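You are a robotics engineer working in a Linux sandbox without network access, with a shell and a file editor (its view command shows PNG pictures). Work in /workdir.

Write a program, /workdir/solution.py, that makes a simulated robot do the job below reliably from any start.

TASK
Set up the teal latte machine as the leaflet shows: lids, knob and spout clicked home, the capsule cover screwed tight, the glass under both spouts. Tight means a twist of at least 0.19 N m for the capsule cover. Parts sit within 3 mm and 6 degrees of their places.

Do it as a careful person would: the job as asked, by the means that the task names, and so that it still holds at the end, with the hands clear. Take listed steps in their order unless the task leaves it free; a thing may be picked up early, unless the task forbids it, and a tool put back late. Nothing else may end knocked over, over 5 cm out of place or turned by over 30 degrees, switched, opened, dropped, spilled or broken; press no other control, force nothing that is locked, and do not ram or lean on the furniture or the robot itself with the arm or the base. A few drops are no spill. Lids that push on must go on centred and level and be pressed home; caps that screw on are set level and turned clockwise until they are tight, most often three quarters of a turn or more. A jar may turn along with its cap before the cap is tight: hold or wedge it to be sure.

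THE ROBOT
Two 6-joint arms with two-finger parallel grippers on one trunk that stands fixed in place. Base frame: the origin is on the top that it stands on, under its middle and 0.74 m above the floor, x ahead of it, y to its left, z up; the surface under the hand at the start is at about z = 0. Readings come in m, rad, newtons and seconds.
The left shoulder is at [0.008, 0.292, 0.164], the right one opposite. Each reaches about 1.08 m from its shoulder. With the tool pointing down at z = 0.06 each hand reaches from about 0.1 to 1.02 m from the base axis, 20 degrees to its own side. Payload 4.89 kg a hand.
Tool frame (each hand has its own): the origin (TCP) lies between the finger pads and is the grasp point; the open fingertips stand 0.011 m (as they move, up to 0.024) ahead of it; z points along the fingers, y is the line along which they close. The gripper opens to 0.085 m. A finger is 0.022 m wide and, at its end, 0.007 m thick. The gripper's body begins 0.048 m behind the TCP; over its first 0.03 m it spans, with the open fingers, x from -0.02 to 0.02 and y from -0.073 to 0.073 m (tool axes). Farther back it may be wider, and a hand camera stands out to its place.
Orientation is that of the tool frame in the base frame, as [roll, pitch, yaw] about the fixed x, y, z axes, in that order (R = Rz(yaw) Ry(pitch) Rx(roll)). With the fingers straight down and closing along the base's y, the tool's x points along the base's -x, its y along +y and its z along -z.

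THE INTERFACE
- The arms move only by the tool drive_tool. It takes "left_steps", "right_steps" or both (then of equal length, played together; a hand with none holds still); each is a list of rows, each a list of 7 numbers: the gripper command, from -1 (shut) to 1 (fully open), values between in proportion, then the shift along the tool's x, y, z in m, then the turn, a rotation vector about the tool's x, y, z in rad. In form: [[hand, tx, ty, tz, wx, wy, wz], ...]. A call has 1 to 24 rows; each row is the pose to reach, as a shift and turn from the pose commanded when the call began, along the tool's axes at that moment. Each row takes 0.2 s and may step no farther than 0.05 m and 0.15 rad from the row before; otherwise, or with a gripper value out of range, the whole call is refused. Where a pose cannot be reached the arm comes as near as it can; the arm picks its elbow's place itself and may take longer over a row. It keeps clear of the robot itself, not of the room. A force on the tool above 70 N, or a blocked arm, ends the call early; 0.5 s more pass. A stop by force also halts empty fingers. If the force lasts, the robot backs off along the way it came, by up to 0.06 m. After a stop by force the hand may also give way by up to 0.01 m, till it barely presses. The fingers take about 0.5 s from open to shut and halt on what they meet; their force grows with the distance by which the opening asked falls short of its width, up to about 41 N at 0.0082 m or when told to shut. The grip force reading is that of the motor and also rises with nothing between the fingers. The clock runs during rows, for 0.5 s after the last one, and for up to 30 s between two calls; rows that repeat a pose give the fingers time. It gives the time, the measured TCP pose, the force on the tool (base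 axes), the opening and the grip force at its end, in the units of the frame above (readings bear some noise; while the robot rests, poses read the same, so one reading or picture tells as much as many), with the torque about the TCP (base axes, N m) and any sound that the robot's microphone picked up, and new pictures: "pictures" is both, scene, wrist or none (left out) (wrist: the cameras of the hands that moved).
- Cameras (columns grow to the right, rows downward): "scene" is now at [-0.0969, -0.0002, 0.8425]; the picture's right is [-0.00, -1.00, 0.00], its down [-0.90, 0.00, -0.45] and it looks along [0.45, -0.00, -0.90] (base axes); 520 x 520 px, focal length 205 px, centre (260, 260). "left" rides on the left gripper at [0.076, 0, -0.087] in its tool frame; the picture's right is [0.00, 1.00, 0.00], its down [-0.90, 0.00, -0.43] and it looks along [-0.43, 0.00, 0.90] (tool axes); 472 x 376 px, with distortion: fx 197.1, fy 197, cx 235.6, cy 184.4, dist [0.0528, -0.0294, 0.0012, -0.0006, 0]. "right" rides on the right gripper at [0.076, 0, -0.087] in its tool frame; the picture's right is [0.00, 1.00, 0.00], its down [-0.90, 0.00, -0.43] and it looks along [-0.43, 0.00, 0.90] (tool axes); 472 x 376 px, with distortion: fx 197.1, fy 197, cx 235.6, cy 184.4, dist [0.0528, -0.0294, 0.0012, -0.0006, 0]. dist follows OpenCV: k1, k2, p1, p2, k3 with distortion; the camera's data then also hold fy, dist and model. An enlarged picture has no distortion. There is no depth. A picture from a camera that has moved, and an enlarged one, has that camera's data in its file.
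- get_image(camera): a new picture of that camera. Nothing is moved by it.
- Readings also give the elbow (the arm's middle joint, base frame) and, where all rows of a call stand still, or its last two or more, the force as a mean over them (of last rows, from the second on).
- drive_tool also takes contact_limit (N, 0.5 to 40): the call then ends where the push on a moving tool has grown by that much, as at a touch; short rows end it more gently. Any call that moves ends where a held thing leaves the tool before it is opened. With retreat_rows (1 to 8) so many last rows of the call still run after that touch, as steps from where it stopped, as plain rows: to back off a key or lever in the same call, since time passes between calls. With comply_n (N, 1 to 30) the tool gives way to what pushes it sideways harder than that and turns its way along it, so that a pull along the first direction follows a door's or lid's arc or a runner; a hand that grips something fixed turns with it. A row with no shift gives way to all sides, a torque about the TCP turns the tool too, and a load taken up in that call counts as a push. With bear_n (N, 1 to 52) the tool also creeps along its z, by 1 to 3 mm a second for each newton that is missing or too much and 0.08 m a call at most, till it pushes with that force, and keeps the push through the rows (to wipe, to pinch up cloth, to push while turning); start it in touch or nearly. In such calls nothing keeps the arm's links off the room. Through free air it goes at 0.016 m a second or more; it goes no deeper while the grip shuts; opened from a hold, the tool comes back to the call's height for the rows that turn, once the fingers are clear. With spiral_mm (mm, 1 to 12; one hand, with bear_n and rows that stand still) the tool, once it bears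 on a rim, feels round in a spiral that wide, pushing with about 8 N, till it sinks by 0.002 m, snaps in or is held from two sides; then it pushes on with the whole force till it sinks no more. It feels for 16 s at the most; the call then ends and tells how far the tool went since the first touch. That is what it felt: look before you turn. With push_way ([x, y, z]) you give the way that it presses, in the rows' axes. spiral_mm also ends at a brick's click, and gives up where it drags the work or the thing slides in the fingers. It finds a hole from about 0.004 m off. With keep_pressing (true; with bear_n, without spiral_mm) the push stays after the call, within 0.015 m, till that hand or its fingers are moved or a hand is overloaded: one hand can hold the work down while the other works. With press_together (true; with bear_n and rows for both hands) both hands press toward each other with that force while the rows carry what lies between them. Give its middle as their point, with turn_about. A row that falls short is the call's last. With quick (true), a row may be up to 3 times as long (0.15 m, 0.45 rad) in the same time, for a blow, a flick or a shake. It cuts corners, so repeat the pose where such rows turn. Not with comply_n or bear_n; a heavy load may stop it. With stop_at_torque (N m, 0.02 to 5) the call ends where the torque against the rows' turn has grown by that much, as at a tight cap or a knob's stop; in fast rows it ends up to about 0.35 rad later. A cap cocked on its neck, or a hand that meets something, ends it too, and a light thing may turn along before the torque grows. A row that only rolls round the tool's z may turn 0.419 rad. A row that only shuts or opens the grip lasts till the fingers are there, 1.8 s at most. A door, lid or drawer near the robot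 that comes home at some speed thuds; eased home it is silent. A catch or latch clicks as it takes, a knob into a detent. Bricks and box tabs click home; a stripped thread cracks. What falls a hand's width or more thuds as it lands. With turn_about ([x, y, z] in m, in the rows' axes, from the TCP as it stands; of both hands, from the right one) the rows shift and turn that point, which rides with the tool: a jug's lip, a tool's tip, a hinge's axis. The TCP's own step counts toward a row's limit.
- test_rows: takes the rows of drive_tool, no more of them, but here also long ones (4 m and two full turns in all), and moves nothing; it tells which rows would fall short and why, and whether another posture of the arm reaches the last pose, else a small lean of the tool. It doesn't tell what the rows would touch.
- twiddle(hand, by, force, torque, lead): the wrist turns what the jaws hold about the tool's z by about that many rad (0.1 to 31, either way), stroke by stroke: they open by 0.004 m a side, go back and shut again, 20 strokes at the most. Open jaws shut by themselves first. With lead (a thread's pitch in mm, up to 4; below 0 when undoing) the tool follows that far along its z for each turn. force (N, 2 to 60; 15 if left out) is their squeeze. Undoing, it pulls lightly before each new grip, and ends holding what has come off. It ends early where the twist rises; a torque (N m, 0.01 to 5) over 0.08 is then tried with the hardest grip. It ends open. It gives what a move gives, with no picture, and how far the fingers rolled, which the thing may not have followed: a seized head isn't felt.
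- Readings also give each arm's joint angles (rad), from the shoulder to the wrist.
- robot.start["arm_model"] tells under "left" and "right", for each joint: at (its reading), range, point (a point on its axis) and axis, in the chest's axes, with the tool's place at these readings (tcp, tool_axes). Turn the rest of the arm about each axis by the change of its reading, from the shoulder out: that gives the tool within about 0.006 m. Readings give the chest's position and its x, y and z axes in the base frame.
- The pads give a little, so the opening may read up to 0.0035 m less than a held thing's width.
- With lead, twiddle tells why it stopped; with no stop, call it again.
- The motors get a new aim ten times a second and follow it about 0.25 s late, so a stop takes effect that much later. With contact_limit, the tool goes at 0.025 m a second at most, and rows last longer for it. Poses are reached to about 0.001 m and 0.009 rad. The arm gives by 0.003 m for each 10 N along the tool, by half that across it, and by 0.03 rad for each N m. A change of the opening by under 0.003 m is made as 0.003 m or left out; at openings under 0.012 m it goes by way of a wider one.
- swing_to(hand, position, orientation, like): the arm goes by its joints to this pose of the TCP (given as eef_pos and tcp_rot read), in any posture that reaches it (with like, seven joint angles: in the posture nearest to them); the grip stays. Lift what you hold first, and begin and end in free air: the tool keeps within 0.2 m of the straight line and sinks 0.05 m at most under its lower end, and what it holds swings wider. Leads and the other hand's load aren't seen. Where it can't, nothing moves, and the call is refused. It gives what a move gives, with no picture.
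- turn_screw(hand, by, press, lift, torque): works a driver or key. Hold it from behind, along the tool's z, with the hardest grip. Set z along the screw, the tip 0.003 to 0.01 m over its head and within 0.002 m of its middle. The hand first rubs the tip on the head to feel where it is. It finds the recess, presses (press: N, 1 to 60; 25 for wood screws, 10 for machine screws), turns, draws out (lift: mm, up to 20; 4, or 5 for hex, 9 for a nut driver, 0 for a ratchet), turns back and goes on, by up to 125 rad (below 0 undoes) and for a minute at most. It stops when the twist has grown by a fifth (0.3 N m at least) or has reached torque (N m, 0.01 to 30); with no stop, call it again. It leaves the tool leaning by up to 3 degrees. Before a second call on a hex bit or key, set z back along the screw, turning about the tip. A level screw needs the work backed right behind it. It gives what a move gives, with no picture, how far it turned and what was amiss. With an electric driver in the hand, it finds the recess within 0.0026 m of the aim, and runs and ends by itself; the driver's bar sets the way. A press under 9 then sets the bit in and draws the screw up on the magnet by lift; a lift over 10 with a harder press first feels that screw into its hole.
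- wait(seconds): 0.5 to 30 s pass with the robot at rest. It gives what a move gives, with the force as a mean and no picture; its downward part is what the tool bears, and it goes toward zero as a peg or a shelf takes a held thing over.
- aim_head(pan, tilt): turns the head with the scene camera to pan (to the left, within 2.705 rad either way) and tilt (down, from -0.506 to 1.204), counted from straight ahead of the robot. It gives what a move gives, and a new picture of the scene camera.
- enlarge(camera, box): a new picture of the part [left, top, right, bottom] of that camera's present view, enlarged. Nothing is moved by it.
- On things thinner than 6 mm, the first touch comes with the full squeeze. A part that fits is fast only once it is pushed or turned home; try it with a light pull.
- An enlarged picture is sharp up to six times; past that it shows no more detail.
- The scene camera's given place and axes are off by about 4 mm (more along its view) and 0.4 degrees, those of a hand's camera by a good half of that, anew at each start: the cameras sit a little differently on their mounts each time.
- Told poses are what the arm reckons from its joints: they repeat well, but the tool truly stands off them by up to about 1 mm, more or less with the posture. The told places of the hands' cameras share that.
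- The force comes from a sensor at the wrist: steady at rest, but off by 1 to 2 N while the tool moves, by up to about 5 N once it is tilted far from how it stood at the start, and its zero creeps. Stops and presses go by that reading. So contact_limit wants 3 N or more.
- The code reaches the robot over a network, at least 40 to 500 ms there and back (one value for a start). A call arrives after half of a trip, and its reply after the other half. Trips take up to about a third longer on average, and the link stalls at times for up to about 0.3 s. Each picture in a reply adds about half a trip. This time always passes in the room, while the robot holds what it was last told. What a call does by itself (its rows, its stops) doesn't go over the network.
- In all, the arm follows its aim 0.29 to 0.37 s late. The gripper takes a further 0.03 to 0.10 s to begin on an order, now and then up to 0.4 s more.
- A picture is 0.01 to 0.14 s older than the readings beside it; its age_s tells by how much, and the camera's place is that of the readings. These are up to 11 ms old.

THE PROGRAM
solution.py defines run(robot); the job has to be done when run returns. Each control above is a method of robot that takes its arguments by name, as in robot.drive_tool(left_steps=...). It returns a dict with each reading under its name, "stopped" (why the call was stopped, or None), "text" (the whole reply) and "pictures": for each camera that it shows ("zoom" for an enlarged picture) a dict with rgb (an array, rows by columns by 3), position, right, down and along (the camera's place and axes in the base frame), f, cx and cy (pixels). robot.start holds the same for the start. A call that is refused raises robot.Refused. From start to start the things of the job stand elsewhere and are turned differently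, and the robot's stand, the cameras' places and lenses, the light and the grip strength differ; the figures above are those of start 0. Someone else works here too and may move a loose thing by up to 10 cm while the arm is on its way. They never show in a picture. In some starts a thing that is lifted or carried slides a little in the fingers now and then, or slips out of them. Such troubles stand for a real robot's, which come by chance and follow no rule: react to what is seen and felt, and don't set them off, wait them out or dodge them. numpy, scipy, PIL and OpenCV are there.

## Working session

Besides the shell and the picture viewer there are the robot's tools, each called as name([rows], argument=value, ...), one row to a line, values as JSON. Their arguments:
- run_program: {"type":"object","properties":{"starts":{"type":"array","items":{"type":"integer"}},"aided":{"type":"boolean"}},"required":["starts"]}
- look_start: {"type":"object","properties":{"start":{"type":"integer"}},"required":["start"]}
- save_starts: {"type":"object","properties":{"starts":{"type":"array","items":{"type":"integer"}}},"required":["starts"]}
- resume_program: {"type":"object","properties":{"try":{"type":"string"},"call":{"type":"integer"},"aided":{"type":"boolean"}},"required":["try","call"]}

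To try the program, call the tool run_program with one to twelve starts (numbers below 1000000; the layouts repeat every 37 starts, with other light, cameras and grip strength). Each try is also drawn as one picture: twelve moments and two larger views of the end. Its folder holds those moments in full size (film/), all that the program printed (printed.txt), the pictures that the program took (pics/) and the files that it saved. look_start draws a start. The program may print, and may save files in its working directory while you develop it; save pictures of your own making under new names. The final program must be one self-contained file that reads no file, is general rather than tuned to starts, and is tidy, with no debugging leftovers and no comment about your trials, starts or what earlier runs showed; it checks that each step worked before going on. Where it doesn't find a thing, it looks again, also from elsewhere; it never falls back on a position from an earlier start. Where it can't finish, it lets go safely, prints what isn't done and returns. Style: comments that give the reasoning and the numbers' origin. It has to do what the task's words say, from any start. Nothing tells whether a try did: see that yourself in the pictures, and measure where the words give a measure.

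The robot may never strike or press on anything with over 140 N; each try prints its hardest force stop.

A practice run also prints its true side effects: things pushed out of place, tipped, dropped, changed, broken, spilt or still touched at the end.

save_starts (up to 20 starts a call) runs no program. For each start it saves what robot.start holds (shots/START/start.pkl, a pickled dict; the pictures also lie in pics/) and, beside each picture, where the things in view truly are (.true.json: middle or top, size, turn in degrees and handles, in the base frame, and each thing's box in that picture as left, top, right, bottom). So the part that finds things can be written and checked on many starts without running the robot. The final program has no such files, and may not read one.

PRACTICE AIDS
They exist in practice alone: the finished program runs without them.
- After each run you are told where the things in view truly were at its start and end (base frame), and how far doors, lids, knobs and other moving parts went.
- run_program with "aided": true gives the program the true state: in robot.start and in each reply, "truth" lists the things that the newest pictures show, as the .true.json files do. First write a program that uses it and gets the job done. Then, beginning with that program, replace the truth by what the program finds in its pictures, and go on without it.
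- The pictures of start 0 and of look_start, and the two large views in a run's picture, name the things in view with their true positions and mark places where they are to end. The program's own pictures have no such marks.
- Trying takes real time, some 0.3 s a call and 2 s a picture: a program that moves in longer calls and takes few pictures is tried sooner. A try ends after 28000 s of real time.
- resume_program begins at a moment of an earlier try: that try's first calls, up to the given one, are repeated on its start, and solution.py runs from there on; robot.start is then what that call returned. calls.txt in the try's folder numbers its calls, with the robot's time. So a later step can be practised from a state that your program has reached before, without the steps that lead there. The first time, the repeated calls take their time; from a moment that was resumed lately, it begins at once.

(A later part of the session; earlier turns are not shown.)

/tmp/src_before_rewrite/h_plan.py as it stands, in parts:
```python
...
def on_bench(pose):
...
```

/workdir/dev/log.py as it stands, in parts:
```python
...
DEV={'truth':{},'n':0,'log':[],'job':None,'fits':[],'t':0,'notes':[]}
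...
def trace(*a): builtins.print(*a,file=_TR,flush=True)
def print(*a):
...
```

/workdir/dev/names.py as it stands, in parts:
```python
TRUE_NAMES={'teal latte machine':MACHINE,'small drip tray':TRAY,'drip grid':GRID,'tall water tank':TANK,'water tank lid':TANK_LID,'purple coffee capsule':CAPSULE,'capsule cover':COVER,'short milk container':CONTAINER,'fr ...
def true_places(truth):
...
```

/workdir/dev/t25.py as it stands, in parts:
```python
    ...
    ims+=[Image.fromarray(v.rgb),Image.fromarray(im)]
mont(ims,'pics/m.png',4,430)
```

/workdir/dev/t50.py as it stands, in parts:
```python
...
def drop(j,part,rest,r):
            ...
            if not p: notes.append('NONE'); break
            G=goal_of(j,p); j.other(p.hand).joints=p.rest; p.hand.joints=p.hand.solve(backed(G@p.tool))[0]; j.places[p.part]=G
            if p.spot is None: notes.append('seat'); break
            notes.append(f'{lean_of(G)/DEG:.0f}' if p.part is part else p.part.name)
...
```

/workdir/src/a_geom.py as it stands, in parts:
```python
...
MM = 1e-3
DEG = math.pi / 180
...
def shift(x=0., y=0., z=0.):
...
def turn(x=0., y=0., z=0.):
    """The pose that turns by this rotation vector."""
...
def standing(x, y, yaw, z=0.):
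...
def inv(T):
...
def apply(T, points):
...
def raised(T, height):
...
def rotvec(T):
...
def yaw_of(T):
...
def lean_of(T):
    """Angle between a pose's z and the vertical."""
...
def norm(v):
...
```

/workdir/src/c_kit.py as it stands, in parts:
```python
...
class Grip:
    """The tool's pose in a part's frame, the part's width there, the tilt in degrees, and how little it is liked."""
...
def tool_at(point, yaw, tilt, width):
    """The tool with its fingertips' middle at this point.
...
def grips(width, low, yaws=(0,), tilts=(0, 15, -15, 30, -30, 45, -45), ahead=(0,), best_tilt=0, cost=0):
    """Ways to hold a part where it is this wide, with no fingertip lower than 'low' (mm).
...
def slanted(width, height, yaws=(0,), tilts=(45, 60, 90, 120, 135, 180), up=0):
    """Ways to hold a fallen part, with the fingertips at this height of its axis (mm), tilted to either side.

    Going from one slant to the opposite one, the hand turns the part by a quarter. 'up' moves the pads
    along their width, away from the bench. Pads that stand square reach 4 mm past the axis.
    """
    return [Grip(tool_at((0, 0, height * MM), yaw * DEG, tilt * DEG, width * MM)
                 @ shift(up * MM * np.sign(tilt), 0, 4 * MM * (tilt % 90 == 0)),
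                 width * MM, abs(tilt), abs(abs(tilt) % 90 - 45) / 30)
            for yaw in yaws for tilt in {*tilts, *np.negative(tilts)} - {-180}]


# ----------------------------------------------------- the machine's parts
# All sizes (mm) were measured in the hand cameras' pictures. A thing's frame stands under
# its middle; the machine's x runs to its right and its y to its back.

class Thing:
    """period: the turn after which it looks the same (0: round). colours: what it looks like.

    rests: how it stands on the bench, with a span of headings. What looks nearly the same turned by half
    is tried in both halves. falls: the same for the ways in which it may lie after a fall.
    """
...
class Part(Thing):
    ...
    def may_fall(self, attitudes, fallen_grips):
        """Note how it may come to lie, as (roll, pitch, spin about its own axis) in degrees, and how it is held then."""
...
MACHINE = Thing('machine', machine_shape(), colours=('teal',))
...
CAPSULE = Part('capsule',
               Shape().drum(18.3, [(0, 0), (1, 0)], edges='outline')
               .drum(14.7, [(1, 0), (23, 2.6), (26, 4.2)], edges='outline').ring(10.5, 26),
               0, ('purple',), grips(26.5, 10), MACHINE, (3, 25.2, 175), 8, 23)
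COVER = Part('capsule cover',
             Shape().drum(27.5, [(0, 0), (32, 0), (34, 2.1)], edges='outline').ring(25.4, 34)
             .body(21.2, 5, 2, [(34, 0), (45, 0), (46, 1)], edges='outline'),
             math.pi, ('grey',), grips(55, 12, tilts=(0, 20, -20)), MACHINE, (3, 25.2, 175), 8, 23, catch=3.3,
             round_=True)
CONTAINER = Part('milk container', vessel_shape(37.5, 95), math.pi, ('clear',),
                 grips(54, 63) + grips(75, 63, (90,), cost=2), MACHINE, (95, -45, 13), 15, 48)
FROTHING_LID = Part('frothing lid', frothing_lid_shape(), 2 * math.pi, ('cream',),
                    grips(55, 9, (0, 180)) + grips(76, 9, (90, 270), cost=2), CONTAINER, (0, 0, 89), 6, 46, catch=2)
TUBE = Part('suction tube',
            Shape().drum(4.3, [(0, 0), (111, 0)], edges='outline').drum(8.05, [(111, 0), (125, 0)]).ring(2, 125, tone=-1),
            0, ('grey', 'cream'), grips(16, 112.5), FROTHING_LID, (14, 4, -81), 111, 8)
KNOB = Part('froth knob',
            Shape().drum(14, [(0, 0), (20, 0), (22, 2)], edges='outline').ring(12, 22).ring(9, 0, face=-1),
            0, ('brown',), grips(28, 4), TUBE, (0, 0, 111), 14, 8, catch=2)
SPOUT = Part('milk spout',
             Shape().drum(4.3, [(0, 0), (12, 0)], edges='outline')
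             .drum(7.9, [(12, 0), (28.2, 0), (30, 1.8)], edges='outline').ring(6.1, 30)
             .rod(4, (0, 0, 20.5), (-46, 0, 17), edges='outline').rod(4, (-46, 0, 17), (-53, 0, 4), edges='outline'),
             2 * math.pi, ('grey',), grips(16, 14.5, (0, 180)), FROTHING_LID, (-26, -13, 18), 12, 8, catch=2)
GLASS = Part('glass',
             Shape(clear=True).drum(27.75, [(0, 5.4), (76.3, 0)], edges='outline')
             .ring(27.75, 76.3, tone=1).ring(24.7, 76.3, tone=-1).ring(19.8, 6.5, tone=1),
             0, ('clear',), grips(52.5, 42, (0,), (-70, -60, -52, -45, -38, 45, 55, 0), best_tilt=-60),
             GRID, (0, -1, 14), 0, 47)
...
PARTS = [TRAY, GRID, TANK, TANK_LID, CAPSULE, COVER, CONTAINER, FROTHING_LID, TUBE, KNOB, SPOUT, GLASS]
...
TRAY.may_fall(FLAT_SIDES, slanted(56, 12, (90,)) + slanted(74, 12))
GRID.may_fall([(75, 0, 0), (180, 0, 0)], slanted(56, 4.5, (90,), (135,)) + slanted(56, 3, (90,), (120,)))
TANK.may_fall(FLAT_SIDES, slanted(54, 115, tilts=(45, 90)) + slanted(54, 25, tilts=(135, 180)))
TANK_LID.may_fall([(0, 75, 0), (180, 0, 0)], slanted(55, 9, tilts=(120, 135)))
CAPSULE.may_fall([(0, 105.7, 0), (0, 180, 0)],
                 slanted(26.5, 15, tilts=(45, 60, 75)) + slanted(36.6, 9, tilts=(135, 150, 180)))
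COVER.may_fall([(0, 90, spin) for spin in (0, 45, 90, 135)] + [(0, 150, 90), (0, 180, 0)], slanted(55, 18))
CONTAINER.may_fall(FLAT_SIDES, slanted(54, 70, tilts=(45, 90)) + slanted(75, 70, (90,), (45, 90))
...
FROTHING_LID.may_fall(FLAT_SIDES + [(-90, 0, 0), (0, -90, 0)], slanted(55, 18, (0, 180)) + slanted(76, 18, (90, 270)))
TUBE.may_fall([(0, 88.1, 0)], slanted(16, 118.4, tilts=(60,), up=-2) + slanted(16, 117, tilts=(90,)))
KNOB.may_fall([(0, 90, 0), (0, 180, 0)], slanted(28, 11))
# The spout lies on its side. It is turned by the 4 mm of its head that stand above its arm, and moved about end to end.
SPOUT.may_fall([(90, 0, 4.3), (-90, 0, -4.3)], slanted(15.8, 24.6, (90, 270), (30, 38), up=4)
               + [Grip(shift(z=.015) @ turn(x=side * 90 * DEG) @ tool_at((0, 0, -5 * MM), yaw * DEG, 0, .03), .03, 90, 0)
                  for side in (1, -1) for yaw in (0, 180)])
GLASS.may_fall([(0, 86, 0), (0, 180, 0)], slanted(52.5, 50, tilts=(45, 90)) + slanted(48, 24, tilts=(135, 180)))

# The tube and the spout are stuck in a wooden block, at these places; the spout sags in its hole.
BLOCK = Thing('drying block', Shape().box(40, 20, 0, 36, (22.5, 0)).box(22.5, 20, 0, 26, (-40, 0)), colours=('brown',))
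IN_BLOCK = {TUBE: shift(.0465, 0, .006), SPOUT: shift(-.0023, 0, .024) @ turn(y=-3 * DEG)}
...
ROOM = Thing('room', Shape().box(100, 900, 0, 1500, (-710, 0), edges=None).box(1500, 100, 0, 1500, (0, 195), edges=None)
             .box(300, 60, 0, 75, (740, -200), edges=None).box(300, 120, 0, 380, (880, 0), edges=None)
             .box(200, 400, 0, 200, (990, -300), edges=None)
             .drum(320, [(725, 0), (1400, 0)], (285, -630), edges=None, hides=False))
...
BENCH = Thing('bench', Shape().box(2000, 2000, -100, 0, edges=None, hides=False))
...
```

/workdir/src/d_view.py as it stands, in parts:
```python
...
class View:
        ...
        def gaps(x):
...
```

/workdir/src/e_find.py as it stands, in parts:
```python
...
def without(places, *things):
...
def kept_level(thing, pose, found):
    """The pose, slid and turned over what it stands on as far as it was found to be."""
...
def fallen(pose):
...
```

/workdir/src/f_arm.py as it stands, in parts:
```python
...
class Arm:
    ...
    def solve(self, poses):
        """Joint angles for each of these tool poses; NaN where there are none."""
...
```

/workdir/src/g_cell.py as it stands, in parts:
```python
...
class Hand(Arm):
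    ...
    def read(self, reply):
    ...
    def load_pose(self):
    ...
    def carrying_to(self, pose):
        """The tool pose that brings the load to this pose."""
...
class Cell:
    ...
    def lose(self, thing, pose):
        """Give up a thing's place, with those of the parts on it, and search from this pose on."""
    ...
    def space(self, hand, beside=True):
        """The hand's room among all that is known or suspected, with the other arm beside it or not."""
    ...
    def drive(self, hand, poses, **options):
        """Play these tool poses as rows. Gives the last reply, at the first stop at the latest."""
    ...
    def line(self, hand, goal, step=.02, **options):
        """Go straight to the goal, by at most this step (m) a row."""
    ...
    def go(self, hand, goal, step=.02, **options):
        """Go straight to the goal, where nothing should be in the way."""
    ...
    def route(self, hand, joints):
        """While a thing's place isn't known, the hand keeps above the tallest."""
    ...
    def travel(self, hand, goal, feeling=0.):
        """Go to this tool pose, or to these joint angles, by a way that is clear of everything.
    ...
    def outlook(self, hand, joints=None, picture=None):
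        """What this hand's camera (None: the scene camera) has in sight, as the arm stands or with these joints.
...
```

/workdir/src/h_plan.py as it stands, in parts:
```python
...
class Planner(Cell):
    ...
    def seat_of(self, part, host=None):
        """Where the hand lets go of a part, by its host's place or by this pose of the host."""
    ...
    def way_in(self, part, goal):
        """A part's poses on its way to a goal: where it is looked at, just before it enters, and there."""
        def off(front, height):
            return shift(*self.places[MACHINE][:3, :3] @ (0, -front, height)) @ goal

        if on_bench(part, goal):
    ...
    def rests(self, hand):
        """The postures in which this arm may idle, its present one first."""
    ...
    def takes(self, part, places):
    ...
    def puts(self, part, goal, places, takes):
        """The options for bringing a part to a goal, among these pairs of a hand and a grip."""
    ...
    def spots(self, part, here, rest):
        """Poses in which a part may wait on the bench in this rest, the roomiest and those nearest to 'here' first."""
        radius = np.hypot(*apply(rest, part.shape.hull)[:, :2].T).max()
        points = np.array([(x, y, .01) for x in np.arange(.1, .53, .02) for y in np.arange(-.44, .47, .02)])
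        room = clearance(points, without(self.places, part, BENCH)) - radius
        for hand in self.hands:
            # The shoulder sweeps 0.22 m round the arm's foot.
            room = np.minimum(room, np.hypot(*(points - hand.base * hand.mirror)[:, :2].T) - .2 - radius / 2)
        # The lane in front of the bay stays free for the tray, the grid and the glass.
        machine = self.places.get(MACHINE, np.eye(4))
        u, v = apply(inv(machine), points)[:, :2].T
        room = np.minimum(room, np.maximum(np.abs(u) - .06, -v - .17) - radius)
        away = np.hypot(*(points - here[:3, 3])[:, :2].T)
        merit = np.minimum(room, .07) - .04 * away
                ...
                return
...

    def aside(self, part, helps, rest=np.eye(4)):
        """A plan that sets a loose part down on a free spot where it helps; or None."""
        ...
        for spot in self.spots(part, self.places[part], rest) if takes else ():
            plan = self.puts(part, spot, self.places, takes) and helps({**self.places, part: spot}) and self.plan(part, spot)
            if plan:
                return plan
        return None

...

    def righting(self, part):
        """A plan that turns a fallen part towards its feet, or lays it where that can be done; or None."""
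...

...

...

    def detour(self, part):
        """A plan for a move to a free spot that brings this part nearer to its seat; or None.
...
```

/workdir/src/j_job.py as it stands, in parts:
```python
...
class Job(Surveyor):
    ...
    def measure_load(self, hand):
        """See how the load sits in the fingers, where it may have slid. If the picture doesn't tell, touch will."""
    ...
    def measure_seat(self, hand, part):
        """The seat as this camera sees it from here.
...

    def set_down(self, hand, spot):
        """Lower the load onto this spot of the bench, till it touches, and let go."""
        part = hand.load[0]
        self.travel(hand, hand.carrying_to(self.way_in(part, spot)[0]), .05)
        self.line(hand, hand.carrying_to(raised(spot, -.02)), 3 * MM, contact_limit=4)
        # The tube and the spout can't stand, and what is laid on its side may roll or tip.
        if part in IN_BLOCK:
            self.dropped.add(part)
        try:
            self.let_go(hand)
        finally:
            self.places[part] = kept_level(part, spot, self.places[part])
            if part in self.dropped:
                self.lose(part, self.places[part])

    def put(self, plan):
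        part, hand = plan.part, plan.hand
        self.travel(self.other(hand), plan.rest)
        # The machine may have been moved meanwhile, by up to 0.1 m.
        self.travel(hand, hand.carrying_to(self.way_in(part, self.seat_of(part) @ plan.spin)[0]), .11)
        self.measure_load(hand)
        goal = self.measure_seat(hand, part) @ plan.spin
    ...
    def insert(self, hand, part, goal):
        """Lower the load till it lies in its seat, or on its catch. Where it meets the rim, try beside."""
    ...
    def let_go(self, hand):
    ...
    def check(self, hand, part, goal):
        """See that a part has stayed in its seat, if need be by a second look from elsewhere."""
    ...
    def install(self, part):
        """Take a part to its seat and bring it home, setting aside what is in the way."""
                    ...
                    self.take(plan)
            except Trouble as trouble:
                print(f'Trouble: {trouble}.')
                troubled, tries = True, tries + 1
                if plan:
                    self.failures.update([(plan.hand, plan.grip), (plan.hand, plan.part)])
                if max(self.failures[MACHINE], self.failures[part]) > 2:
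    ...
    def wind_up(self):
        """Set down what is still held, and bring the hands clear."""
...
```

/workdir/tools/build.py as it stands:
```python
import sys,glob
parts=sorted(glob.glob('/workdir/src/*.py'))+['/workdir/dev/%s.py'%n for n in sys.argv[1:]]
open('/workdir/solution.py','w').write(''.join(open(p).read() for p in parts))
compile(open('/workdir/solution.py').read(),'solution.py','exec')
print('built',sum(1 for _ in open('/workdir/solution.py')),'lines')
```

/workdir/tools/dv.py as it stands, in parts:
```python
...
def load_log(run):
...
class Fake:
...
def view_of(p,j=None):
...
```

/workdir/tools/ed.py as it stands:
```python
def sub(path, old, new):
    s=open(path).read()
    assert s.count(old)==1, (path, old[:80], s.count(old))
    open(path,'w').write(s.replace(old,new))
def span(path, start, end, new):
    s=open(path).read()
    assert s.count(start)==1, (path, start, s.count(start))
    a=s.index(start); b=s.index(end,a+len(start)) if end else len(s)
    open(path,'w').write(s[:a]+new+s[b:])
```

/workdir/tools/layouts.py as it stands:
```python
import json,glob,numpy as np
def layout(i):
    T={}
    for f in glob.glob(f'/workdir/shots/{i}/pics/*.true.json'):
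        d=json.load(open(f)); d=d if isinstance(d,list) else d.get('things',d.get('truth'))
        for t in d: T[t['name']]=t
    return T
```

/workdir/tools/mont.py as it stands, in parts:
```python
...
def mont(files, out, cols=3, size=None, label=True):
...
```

```bash
cd /workdir && python3 - <<'E'
import sys; sys.path.insert(0,'tools')
from ed import *
sub('src/c_kit.py','''            for yaw in yaws for tilt in {*tilts, *np.negative(tilts)} - {-180}]
''','''            for yaw in yaws for tilt in {*tilts, *np.negative(tilts)} - {-180}]


def endwise(length, past):
    """Ways to hold a fallen part by its two ends, with the fingertips so far past its axis (mm).

    They serve to take it away from what it has rolled against.
    """
    return [Grip(shift(z=length / 2 * MM) @ turn(x=side * 90 * DEG)
                 @ tool_at((0, 0, -past * MM), yaw * DEG, 0, length * MM), length * MM, 90, 2)
            for side in (1, -1) for yaw in (0, 180)]
''')
span('src/c_kit.py',"TUBE.may_fall(","GLASS.may_fall",'''TUBE.may_fall([(0, 88.1, 0)], slanted(16, 118.4, tilts=(60,), up=-2) + slanted(16, 117, tilts=(90,))
              + slanted(8.6, 85, tilts=(90,)) + slanted(8.6, 55, tilts=(90,)))
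KNOB.may_fall([(0, 90, 0), (0, 180, 0)], slanted(28, 11) + endwise(22, 3))
# The spout lies on its side. It is turned by the 4 mm of its head that stand above its arm.
SPOUT.may_fall([(90, 0, 4.3), (-90, 0, -4.3)], slanted(15.8, 24.6, (90, 270), (30, 38), up=4) + endwise(30, 5))
''')
sub('src/c_kit.py',"+ slanted(48, 24, tilts=(135, 180)))","+ slanted(48, 24, tilts=(135, 180))\n               + endwise(76, 3))")
span('src/h_plan.py',"    def righting(self, part):","    def detour",'''    def righting(self, part, twice=True):
        """A plan that turns a fallen part towards its feet, or else lays it where that can be done; or None."""
        def onward(places):
            supposed = copy.copy(self)
            supposed.places = places
            return supposed.plan(part) or supposed.righting(part, False)

        lean = lean_of(self.places[part])
        for rest in sorted([np.eye(4)] + [rest for rest, _ in part.falls], key=lean_of):
            if lean_of(rest) < lean - .1:
                plan = self.aside(part, bool, rest)
            else:
                plan = twice and lean_of(rest) < lean + .1 and self.aside(part, onward, rest)
            if plan:
                return plan
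        return None

''')
sub('src/h_plan.py','''        radius = np.hypot(*apply(rest, part.shape.hull)[:, :2].T).max()
''','''        if part in IN_BLOCK and not fallen(rest):
            # It can't stand, but in its hole.
            for yaw in range(0, 360, 45) if BLOCK in self.places else ():
                yield self.places[BLOCK] @ shift(*IN_BLOCK[part][:3, 3]) @ turn(z=yaw * DEG)
            return
        radius = np.hypot(*apply(rest, part.shape.hull)[:, :2].T).max()
''')
sub('src/h_plan.py','''            plan = self.puts(part, spot, self.places, takes) and helps({**self.places, part: spot}) and self.plan(part, spot)
            if plan:
                return plan
''','''            if self.puts(part, spot, self.places, takes) and helps({**self.places, part: spot}):
                if plan := self.plan(part, spot):
                    return plan
''')
span('src/j_job.py',"    def set_down(self, hand, spot):","    def put(",'''    def set_down(self, hand, spot):
        """Lower the load onto this spot of the bench till it touches, or into its hole in the block, and let go."""
        part = hand.load[0]
        self.travel(hand, hand.carrying_to(self.way_in(part, spot)[0]), .05)
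        self.measure_load(hand)
        if on_bench(part, spot):
            self.go(hand, hand.carrying_to(raised(spot, 8 * MM)), 8 * MM, contact_limit=5)
            self.line(hand, hand.carrying_to(raised(spot, -.02)), 2 * MM, contact_limit=4)
        else:
            self.insert(hand, part, spot)
        pose = kept_level(part, spot, hand.load_pose)
        try:
            self.let_go(hand)
        finally:
            self.places[part] = pose
            # What is laid on its side may roll or tip, and has to be found anew.
            if fallen(pose) or part in self.dropped:
                self.dropped.add(part)
                self.lose(part, pose)

''')
sub('dev/t50.py',"j.places[p.part]=G\n","j.places[p.part]=G if abs(lean_of(G)/DEG-75)>1 else standing(*G[:2,3],yaw_of(G))\n")
E
(timeout 560 python3 dev/t50.py 6 knob,capsule,tube > /tmp/a.txt 2>&1 & timeout 560 python3 dev/t50.py 6 spout,glass,grid,"tank lid" > /tmp/b.txt 2>&1; wait; cat /tmp/a.txt /tmp/b.txt)
```

```text
capsule        fall 0 lean 106: seat(162mm 1s) 106>seat(9mm 2s) 106>seat(79mm 3s) seat(31mm 1s) capsule cover>seat(7mm 12s) 106>seat(30mm 3s)
capsule        fall 1 lean 180: 106>106>seat(48mm 5s) 106>106>seat(15mm 3s) 106>seat(53mm 3s) 106>106>seat(50mm 2s) 106>seat(23mm 1s) 106>106>seat(8mm 2s)
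capsule cover  fall 0 lean 90: 90>0>seat(13mm 2s) 0>seat(45mm 1s) 90>0>seat(158mm 2s) 90>0>seat(49mm 2s) 0>seat(37mm 1s) glass>90>0>seat(15mm 13s)
capsule cover  fall 1 lean 90: 0>seat(107mm 1s) 0>seat(24mm 2s) NONE(13mm 1s) 90>0>seat(19mm 3s) 90>0>seat(26mm 2s) 0>seat(16mm 1s)
capsule cover  fall 2 lean 90: 0>seat(28mm 1s) 90>0>seat(53mm 3s) 0>seat(13mm 1s) 0>seat(18mm 1s) 90>0>seat(51mm 3s) 90>0>seat(34mm 2s)
capsule cover  fall 3 lean 90: 0>seat(78mm 1s) 90>0>seat(36mm 3s) 0>seat(36mm 1s) 90>0>seat(8mm 3s) 0>seat(28mm 3s) 90>0>seat(10mm 3s)
capsule cover  fall 4 lean 150: 90>0>seat(33mm 2s) 90>0>seat(51mm 2s) 90>0>seat(63mm 2s) 90>90>0>seat(47mm 9s) 90>0>seat(20mm 2s) 90>0>seat(154mm 2s)
capsule cover  fall 5 lean 180: 90>0>seat(116mm 2s) 90>90>0>seat(18mm 3s) 90>0>seat(32mm 1s) 90>90>0>seat(35mm 5s) 90>90>0>seat(82mm 3s) 90>0>seat(49mm 2s)
suction tube   fall 0 lean 88: NONE(9mm 0s) 88>seat(6mm 1s) seat(5mm 0s) seat(14mm 0s) seat(10mm 0s) 88>seat(4mm 2s)
froth knob     fall 0 lean 90: 90>0>seat(59mm 3s) 0>seat(49mm 1s) 0>seat(69mm 1s) 0>seat(33mm 1s) 0>seat(30mm 1s) 0>seat(9mm 1s)
froth knob     fall 1 lean 180: 90>90>0>seat(26mm 5s) 90>0>seat(17mm 2s) 90>0>seat(101mm 2s) 90>90>0>seat(23mm 15s) 90>0>seat(30mm 3s) 90>0>seat(61mm 2s)
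drip grid      fall 0 lean 75: NONE(6mm 0s) NONE(24mm 0s) NONE(97mm 0s) NONE(56mm 6s) water tank>glass>NONE(39mm 14s) NONE(32mm 6s)
drip grid      fall 1 lean 180: 75>seat(8mm 9s) 75>seat(9mm 4s) 75>seat(24mm 1s) NONE(22mm 0s) 75>seat(12mm 2s) 75>seat(11mm 2s)
tank lid       fall 0 lean 75: NONE(120mm 0s) NONE(4mm 0s) NONE(158mm 3s) NONE(48mm 4s) NONE(96mm 3s) NONE(44mm 2s)
tank lid       fall 1 lean 180: NONE(4mm 11s) 75>seat(68mm 1s) NONE(22mm 0s) NONE(24mm 6s) NONE(13mm 0s) NONE(127mm 0s)
milk spout     fall 0 lean 90: 90>0>seat(28mm 3s) NONE(20mm 0s) 90>0>seat(12mm 2s) NONE(7mm 0s) 90>90>0>seat(36mm 61s) NONE(13mm 0s)
milk spout     fall 1 lean 90: 90>seat(12mm 3s) 90>seat(35mm 1s) 90>seat(13mm 1s) NONE(6mm 0s) 90>seat(30mm 1s) NONE(8mm 0s)
glass          fall 0 lean 86: 86>seat(21mm 1s) seat(6mm 0s) 86>seat(58mm 4s) 86>seat(8mm 2s) NONE(163mm 2s) 86>seat(31mm 2s)
glass          fall 1 lean 180: 86>seat(12mm 1s) 86>seat(69mm 2s) 86>86>seat(17mm 2s) 86>86>seat(30mm 2s) 86>seat(23mm 1s) 86>86>seat(114mm 2s)
```

```bash
cd /workdir && cat > dev/t51.py <<'E'
import sys
A=sys.argv[1:]; sys.argv=['x','0','zzz']
exec(open('/workdir/dev/t50.py').read())
def topview(j,part,label):
    im=np.full((420,420,3),255,np.uint8); c=j.places[part][:2,3]
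    def px(P): return np.int32(np.c_[210-(P[:,1]-c[1])*700,210-(P[:,0]-c[0])*700])
    for t,T in without(j.places,BENCH,ROOM).items():
        for fr,s in t.shape.blocks:
            P=apply(T@fr,[(a*s[0],b*s[1],d*s[2]) for a in(-1,1) for b in(-1,1) for d in(-1,1)])
            cv2.polylines(im,[cv2.convexHull(px(P))],True,(255,0,0) if t is part else (0,0,int(min(255,P[:,2].max()*1500))),1)
    for h in j.hands: cv2.circle(im,tuple(px((h.base*h.mirror)[None])[0].tolist()),55,(0,160,0),1)
    cv2.putText(im,label,(3,14),0,.45,(0,0,0)); return Image.fromarray(im)
ims=[]
for a in A:
    name,k,seed=a.split(':'); k=int(k); seed=int(seed); part=[p for p in PARTS if name in p.name][0]; rest=part.falls[k][0]
    r=np.random.default_rng(seed*100+k); i=(seed*5+k)%12
    j=Job(Fake(i)); j.places.update(true_places(layout(i).values()))
    if part not in j.places: j.places[part]=standing(.3,.3,0)
    for q in PARTS[:PARTS.index(part)]: j.places[q]=j.places[q.host]@q.seat; j.seated.append(q)
    for h in j.hands: h.joints=j.rests(h)[0]
    j.places[part]=T0=drop(j,part,rest,r); j.dropped.add(part)
    tk=j.takes(part,j.places)
    ims.append(topview(j,part,f'{a} takes {len(tk)} at {(T0[:2,3]*1e3).round()}'))
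mont(ims,'pics/m.png',4,420)
E
python3 dev/t51.py tube:0:0 spout:0:1 spout:0:3 spout:0:5 spout:1:3 spout:1:5 glass:0:4 cover:1:2 grid:1:3 "tank lid:1:0" "tank lid:1:2" "tank lid:1:5"
```

```text
(no output)
```

View /workdir/pics/m.png

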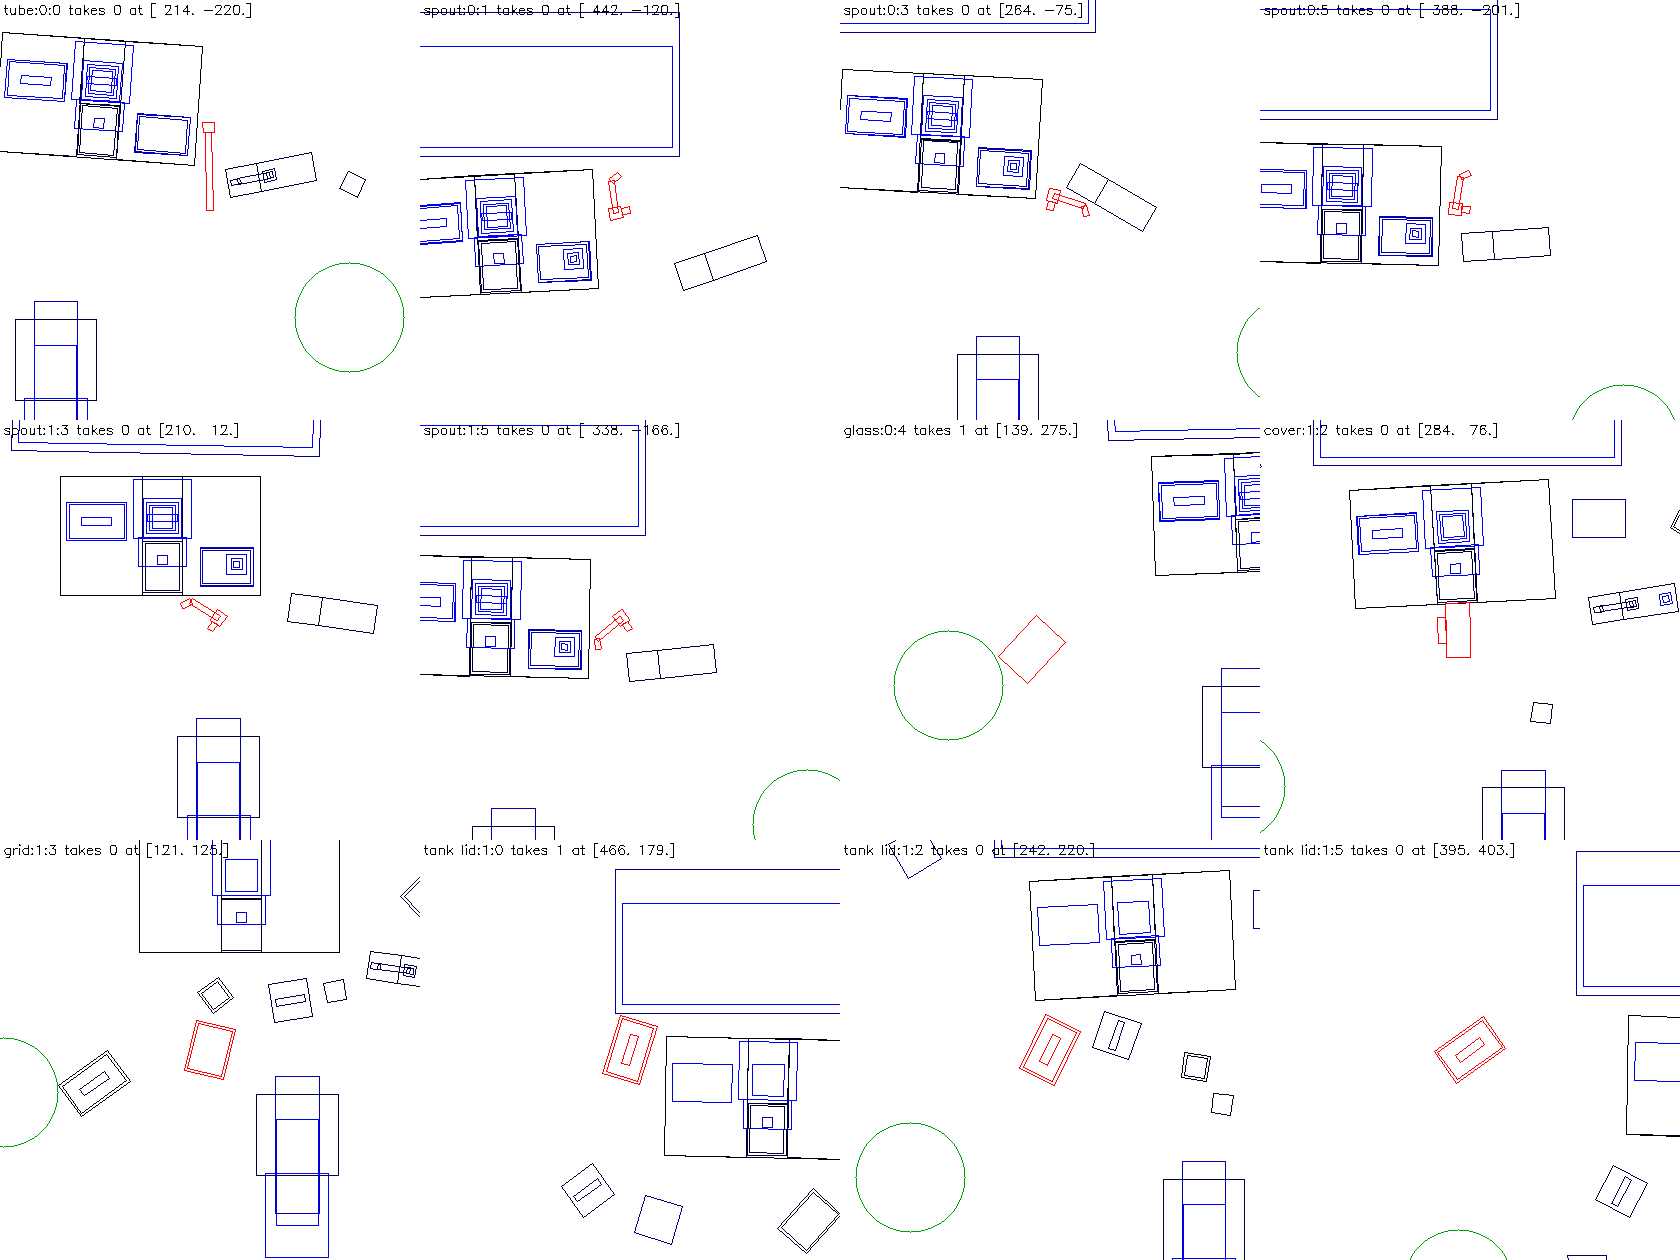

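```bash
cd /workdir && python3 - <<'E'
import sys; sys.path.insert(0,'tools')
from ed import *
span('src/c_kit.py',"def endwise(length, past):","# ----------------------------------------------------- the machine's parts",'''def endwise(width, middle, past, tilts=(0,)):
    """Ways to hold a fallen part with the fingers closing along its axis, at this point (x, z) and so far past it (mm).

    They serve to take it away from what it has rolled against.
    """
    return [Grip(shift(middle[0] * MM, 0, middle[1] * MM) @ turn(x=side * 90 * DEG) @ grip.tool, grip.width, 90, grip.cost)
            for side in (1, -1) for grip in grips(width, -past, (0, 180), tilts, cost=2)]


''')
span('src/c_kit.py',"TUBE.may_fall(","# The tube and the spout are stuck",'''TUBE.may_fall([(0, 88.1, 0)], slanted(16, 118.4, tilts=(60,), up=-2) + slanted(16, 117, tilts=(90,))
              + [grip for height in (30, 60, 90) for grip in slanted(8.6, height, tilts=(90,))])
KNOB.may_fall([(0, 90, 0), (0, 180, 0)], slanted(28, 11) + endwise(22, (0, 11), 3))
# The spout lies on its side. It is turned by the 4 mm of its head that stand above its arm.
SPOUT.may_fall([(90, 0, 4.3), (-90, 0, -4.3)], slanted(15.8, 24.6, (90, 270), (30, 38), up=4)
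               + endwise(30, (0, 15), 5, (0, 25, -25)) + endwise(8, (-27, 18.5), 4.5, (0, 25, -25)))
GLASS.may_fall([(0, 86, 0), (0, 180, 0)], slanted(52.5, 50, tilts=(45, 90)) + slanted(48, 24, tilts=(135, 180))
               + endwise(76, (0, 38), 3))

''')
sub('src/c_kit.py',"slanted(56, 4.5, (90,), (135,)) + slanted(56, 3, (90,), (120,)))","slanted(56, 4.5, (90,), (135,)) + slanted(56, 3, (90,), (120,))\n              + slanted(56, 9, (90,), (180,)) + slanted(74, 9, tilts=(180,)))")
sub('src/c_kit.py',"slanted(55, 9, tilts=(120, 135)))","slanted(55, 9, tilts=(120, 135, 180)))")
sub('src/c_kit.py',"(0, 180, 0)], slanted(55, 18))","(0, 180, 0)],\n               slanted(55, 18) + endwise(46, (0, 23), 3))")
sub('dev/t50.py',"    res=[]\n","    res=[]\n    if abs(lean_of(rest)/DEG-75)<1: continue\n")
E
(timeout 560 python3 dev/t50.py 10 knob,tube,grid,"tank lid" > /tmp/a.txt 2>&1 & timeout 560 python3 dev/t50.py 10 spout,glass > /tmp/b.txt 2>&1; wait; cat /tmp/a.txt /tmp/b.txt)
```

```text
drip grid      fall 1 lean 180: 75>seat(8mm 9s) 75>seat(9mm 4s) 75>seat(24mm 1s) 180>75>seat(22mm 3s) 75>seat(12mm 2s) 75>seat(11mm 2s) 75>seat(17mm 2s) 180>75>seat(31mm 4s) 75>seat(58mm 1s) NONE(101mm 50s)
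tank lid       fall 1 lean 180: NONE(4mm 11s) 75>seat(68mm 1s) 180>75>seat(22mm 5s) 180>75>seat(24mm 3s) 180>75>seat(13mm 9s) 180>75>seat(127mm 3s) 180>75>seat(44mm 4s) 180>75>seat(47mm 4s) 75>seat(107mm 1s) 180>75>seat(114mm 2s)
suction tube   fall 0 lean 88: 88>0>seat(9mm 9s) 88>seat(6mm 1s) seat(5mm 0s) seat(14mm 0s) seat(10mm 0s) 88>seat(4mm 2s) seat(6mm 0s) NONE(13mm 0s) seat(15mm 0s) 88>seat(7mm 1s)
froth knob     fall 0 lean 90: 90>0>seat(59mm 2s) 0>seat(49mm 1s) 0>seat(69mm 1s) 0>seat(33mm 1s) 0>seat(30mm 1s) 0>seat(9mm 1s) 0>seat(31mm 1s) 0>seat(85mm 1s) 90>0>seat(15mm 12s) 90>0>seat(13mm 5s)
froth knob     fall 1 lean 180: 90>90>0>seat(26mm 5s) 90>0>seat(17mm 2s) 90>0>seat(101mm 2s) 90>90>0>seat(23mm 15s) 90>0>seat(30mm 2s) 90>0>seat(61mm 2s) 90>0>seat(63mm 2s) 90>0>seat(16mm 2s) 90>0>seat(40mm 2s) 90>0>seat(75mm 10s)
milk spout     fall 0 lean 90: 90>0>seat(28mm 4s) 90>0>seat(20mm 3s) 90>0>seat(12mm 3s) NONE(7mm 1s) 90>0>seat(36mm 13s) 90>0>seat(13mm 3s) 90>0>seat(22mm 16s) 0>seat(17mm 4s) 0>seat(27mm 1s) NONE(5mm 1s)
milk spout     fall 1 lean 90: 90>seat(12mm 5s) 90>seat(35mm 2s) 90>seat(13mm 2s) NONE(6mm 17s) 90>seat(30mm 2s) 90>0>seat(8mm 24s) 90>seat(25mm 3s) 90>seat(19mm 2s) 90>seat(25mm 2s) 90>seat(39mm 2s)
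glass          fall 0 lean 86: 86>seat(21mm 1s) seat(6mm 0s) 86>seat(58mm 4s) 86>seat(8mm 2s) NONE(163mm 2s) 86>seat(31mm 1s) 86>seat(19mm 2s) 86>seat(28mm 2s) 86>seat(23mm 2s) seat(97mm 1s)
glass          fall 1 lean 180: 86>seat(12mm 1s) 86>seat(69mm 2s) 86>86>seat(17mm 2s) 86>86>seat(30mm 2s) 86>seat(23mm 1s) 86>86>seat(114mm 2s) 86>seat(44mm 1s) 86>86>seat(15mm 2s) 86>86>seat(123mm 2s) 86>seat(24mm 2s)
```

```bash
cd /workdir && python3 - <<'E'
import sys; sys.path.insert(0,'tools')
from ed import *
sub('src/h_plan.py',"            return shift(*self.places[MACHINE][:3, :3] @ (0, -front, height)) @ goal\n",
"            return shift(*self.places.get(MACHINE, goal)[:3, :3] @ (0, -front, height)) @ goal\n")
sub('src/j_job.py',"    except Trouble as trouble:\n        print(f'Giving up: {trouble}.')\n    finally:\n        job.wind_up()\n",
"    except Exception as trouble:\n        # Whatever the reason, the hands must not be left holding something, or among the things.\n        print(f'Giving up: {trouble}.')\n    job.wind_up()\n")
E
cat dev/cases.py | head -20; cat > dev/t52.py <<'E'
exec(open('/workdir/tools/dv.py').read())
import time
L=load_log(sys.argv[1])
for k,p in enumerate(L):
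    st=p['stage']
    if st not in ('measure_seat','check','measure_load') or p['cam']=='scene': continue
    j,h,v=view_of(p); j.look=lambda *a,**k: j.outlook(h,picture=p); j.go_and_see=lambda *a,**k: None; j.jaws=lambda *a: None
    part=PARTS[len(j.seated)]; TP=true_places(p['truth'].values()); t=time.time()
    try:
        if st=='measure_seat':
            s=j.measure_seat(h,part); T=j.seat_of(part,TP[part.host]) if part.host in TP else s
            print(p['n'],st,part.name,'vs truth',(s[:3,3]-T[:3,3])*1e3,f'{time.time()-t:.1f}s')
        elif st=='measure_load':
            a=h.load_pose; j.measure_load(h); print(p['n'],st,h.load[0].name,'moved',(h.load_pose[:3,3]-a[:3,3])*1e3,rotvec(inv(a)@h.load_pose)/DEG,f'{time.time()-t:.1f}s')
        else:
            j.fast=part is COVER; j.check(h,part,j.places[part]); print(p['n'],st,part.name,'ok',f'{time.time()-t:.1f}s')
    except Trouble as e: print(p['n'],st,part.name,'TROUBLE',e)
E
python3 dev/t52.py 014_start76 2>&1 | tail -60
```

```text
# collect fit cases (picture + state + stage + thing) from logs
import re,pickle,glob,sys
out=[]
for d in sorted(glob.glob('/workdir/runs/%s*'%sys.argv[1])):
    L={p['n']:p for p in pickle.load(open(d+'/log.pkl','rb'))}
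    seen={}
    for l in open(d+'/trace.txt'):
        m=re.match(r'\s+#(\d+) (measure|measure_load|measure_seat|check) (.*) met ([\d.]+)',l)
        if not m or m[3].endswith('socket') or int(m[1]) not in L: continue
        k=(m[2],m[3]); seen[k]=seen.get(k,0)+1
        if seen[k]>(7 if m[3]=='drip grid' else 4): continue
        out.append(dict(L[int(m[1])],run=d[-11:],what=m[2],name=m[3],met=float(m[4])))
pickle.dump(out,open('/workdir/data/cases%s.pkl'%sys.argv[1],'wb')); print(len(out))
64 measure_load drip tray moved [-0.06 -0.09  0.09] [-0.07  0.12  0.01] 0.2s
91 measure_load drip tray moved [ 0.11  0.07 -0.15] [-0.06 -0.12 -0.18] 0.2s
94 measure_load drip tray moved [-0.24  0.06 -0.31] [ 0.06 -0.04  0.08] 0.2s
95 measure_seat drip tray vs truth [-0.39 -0.99 -0.48] 0.1s
111 check drip tray ok 0.2s
132 measure_load drip grid moved [0.32 0.2  0.15] [ 0.07 -0.13  0.09] 0.2s
135 measure_load drip grid moved [ 0.18 -0.28  0.03] [-0.35  0.19  0.35] 0.3s
136 measure_seat drip grid vs truth [-1.96  0.13 -0.07] 0.1s
145 check drip grid ok 0.3s
160 measure_load water tank moved [-0.17 -0.05 -0.14] [ 0.01 -0.04 -0.08] 0.3s
162 measure_load water tank moved [0.52 0.25 0.2 ] [-0.13 -0.1   0.13] 0.3s
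163 measure_seat water tank vs truth [-0.37 -0.53 -0.01] 0.1s
172 check water tank ok 0.3s
190 measure_load tank lid moved [ 0.05 -0.17  0.12] [ 0.01 -0.01 -0.02] 0.2s
193 measure_load tank lid moved [0.04 0.79 0.71] [-0.03 -0.66 -0.06] 0.2s
194 measure_seat tank lid vs truth [ 0.35 -0.18  0.84] 0.1s
207 check tank lid ok 0.2s
223 measure_load capsule moved [ 0.36 -0.44 -0.25] [0.03 0.   0.  ] 0.2s
225 measure_load capsule moved [ 0.17 -0.06 -0.09] [-0.   -0.01  0.  ] 0.2s
226 measure_seat capsule vs truth [-0.35 -0.56  0.74] 0.1s
235 check capsule ok 0.2s
250 measure_load capsule cover moved [ 0.12  0.27 -0.06] [ 0.15 -0.02 -0.02] 0.2s
252 measure_load capsule cover moved [-0.01  0.04 -0.  ] [ 0.03 -0.04 -0.05] 0.2s
253 measure_seat capsule cover vs truth [-0.76 -0.51  0.68] 0.1s
264 check capsule cover ok 0.4s
279 measure_load milk container moved [-0.24  0.58  0.15] [-0.13 -0.18 -0.02] 0.3s
281 measure_load milk container moved [ 0.04  0.05 -0.24] [-0.15 -0.02  0.1 ] 0.3s
282 measure_seat milk container vs truth [-0.53  0.79  0.03] 0.1s
291 check milk container ok 0.3s
304 measure_load frothing lid moved [ 0.02  0.26 -0.12] [-0.03  0.2   0.01] 0.3s
306 measure_load frothing lid moved [0.05 0.01 0.  ] [0.11 0.08 0.04] 0.3s
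307 measure_seat frothing lid vs truth [0.47 0.12 0.75] 0.1s
320 check frothing lid ok 0.3s
333 measure_load suction tube moved [0.11 0.5  0.05] [0.05 0.25 0.  ] 0.2s
335 measure_load suction tube moved [-0.18  0.24  0.03] [0.02 0.12 0.  ] 0.3s
336 measure_seat suction tube vs truth [-0.95  0.68  1.27] 0.1s
344 check suction tube ok 0.2s
356 measure_load froth knob moved [ 0.12 -0.09  0.17] [-0.02 -0.    0.  ] 0.2s
358 measure_load froth knob moved [-0.03  0.02  0.  ] [-0.03 -0.    0.  ] 0.2s
359 measure_seat froth knob vs truth [-0.87 -0.4   1.37] 0.1s
372 check froth knob ok 0.2s
387 measure_load milk spout moved [ 0.16 -0.08  0.18] [-0.05 -0.01  0.37] 0.2s
389 measure_load milk spout moved [ 0.1  -0.06  0.08] [ 0.   -0.01  0.15] 0.2s
390 measure_seat milk spout vs truth [-0.57  0.57  0.69] 0.1s
414 check milk spout ok 0.2s
428 measure_load glass moved [-0.22  0.58 -1.04] [-0.11 -0.2  -0.  ] 0.2s
431 measure_load glass moved [ 0.3  -0.04 -1.  ] [-0.1  -0.03 -0.  ] 0.2s
432 measure_seat glass vs truth [-2.13 -0.21 -0.33] 0.1s
441 check glass ok 0.3s
```

```bash
cd /workdir && python3 - <<'E'
import sys; sys.path.insert(0,'tools')
from layouts import layout
M={i:[t['centre'][:2] for t in layout(i).values() if t['name']=='teal latte machine'][0] for i in range(12)}
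open('dev/sabo.py','w').write('LAYOUT_M=%r\n'%M+'''
def _layout():
    c=DEV['truth']['teal latte machine']['centre'][:2]
    return min(LAYOUT_M,key=lambda i:norm(np.subtract(LAYOUT_M[i],c)))
def _spill(job,hand,tilt):
    part=hand.load[0]; trace(f"#{DEV['n']} == SPILL {part.name} {tilt}")
    for spot in itertools.islice(job.spots(part,hand.load_pose,part.falls[0][0]),0,None,8):
        tools=[]
        for z in (.06,.09,.12,.16):
            for yaw in range(0,360,30):
                for s in (1,-1):
                    T=tool_at((*spot[:2,3],z),yaw*DEG,s*min(tilt,130)*DEG,hand.width); q=hand.solve(T)[0]
                    if np.isfinite(q).all() and job.space(hand).gaps(q,.085,hand.load)[0]>.012: tools.append((z*30+np.abs(q-hand.joints).sum()*.3-lean_of(T@hand.load[1]),q))
        for _,q in sorted(tools,key=lambda t:t[0])[:12]:
            if job.route(hand,q) is not None:
                job.travel(hand,q)
                job.robot.drive_tool(**{hand.side+'_steps':[[1,0,0,0,0,0,0]]*5})
                job.drive(hand,[hand.pose]*3)
                return
    trace('no way to spill')
_take=Job.take
def _take_and_spill(self,plan):
    _take(self,plan)
    tilt=DEV['spill'].pop(plan.part,None)
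    if tilt: _spill(self,plan.hand,tilt)
Job.take=_take_and_spill
def _run(robot):
    order,DEV['spill']=CASES.get(_layout(),(PARTS,{})); DEV['spill']=dict(DEV['spill'])
    job=Job(robot)
    for part in order:
        if part.host is MACHINE or part.host in job.seated:
            try: job.install(part)
            except Trouble as trouble:
                print(f'Giving up: {trouble}.'); job.wind_up()
            except Exception:
                trace(traceback.format_exc()); builtins.print(traceback.format_exc()[-500:]); job.wind_up()
    job.wind_up()
    print('Not fitted:',[part.name for part in order if part not in job.seated])
''')
E
cat > dev/cases1.py <<'E'
MILK=[CONTAINER,FROTHING_LID,TUBE,KNOB,SPOUT]
CASES={0:(MILK[:4],{KNOB:80}),1:([CAPSULE,COVER],{CAPSULE:85,COVER:80}),3:(MILK[:3]+[SPOUT],{TUBE:60,SPOUT:60})}
E
python3 tools/build.py names log sabo cases1
```

```text
built 2453 lines
```

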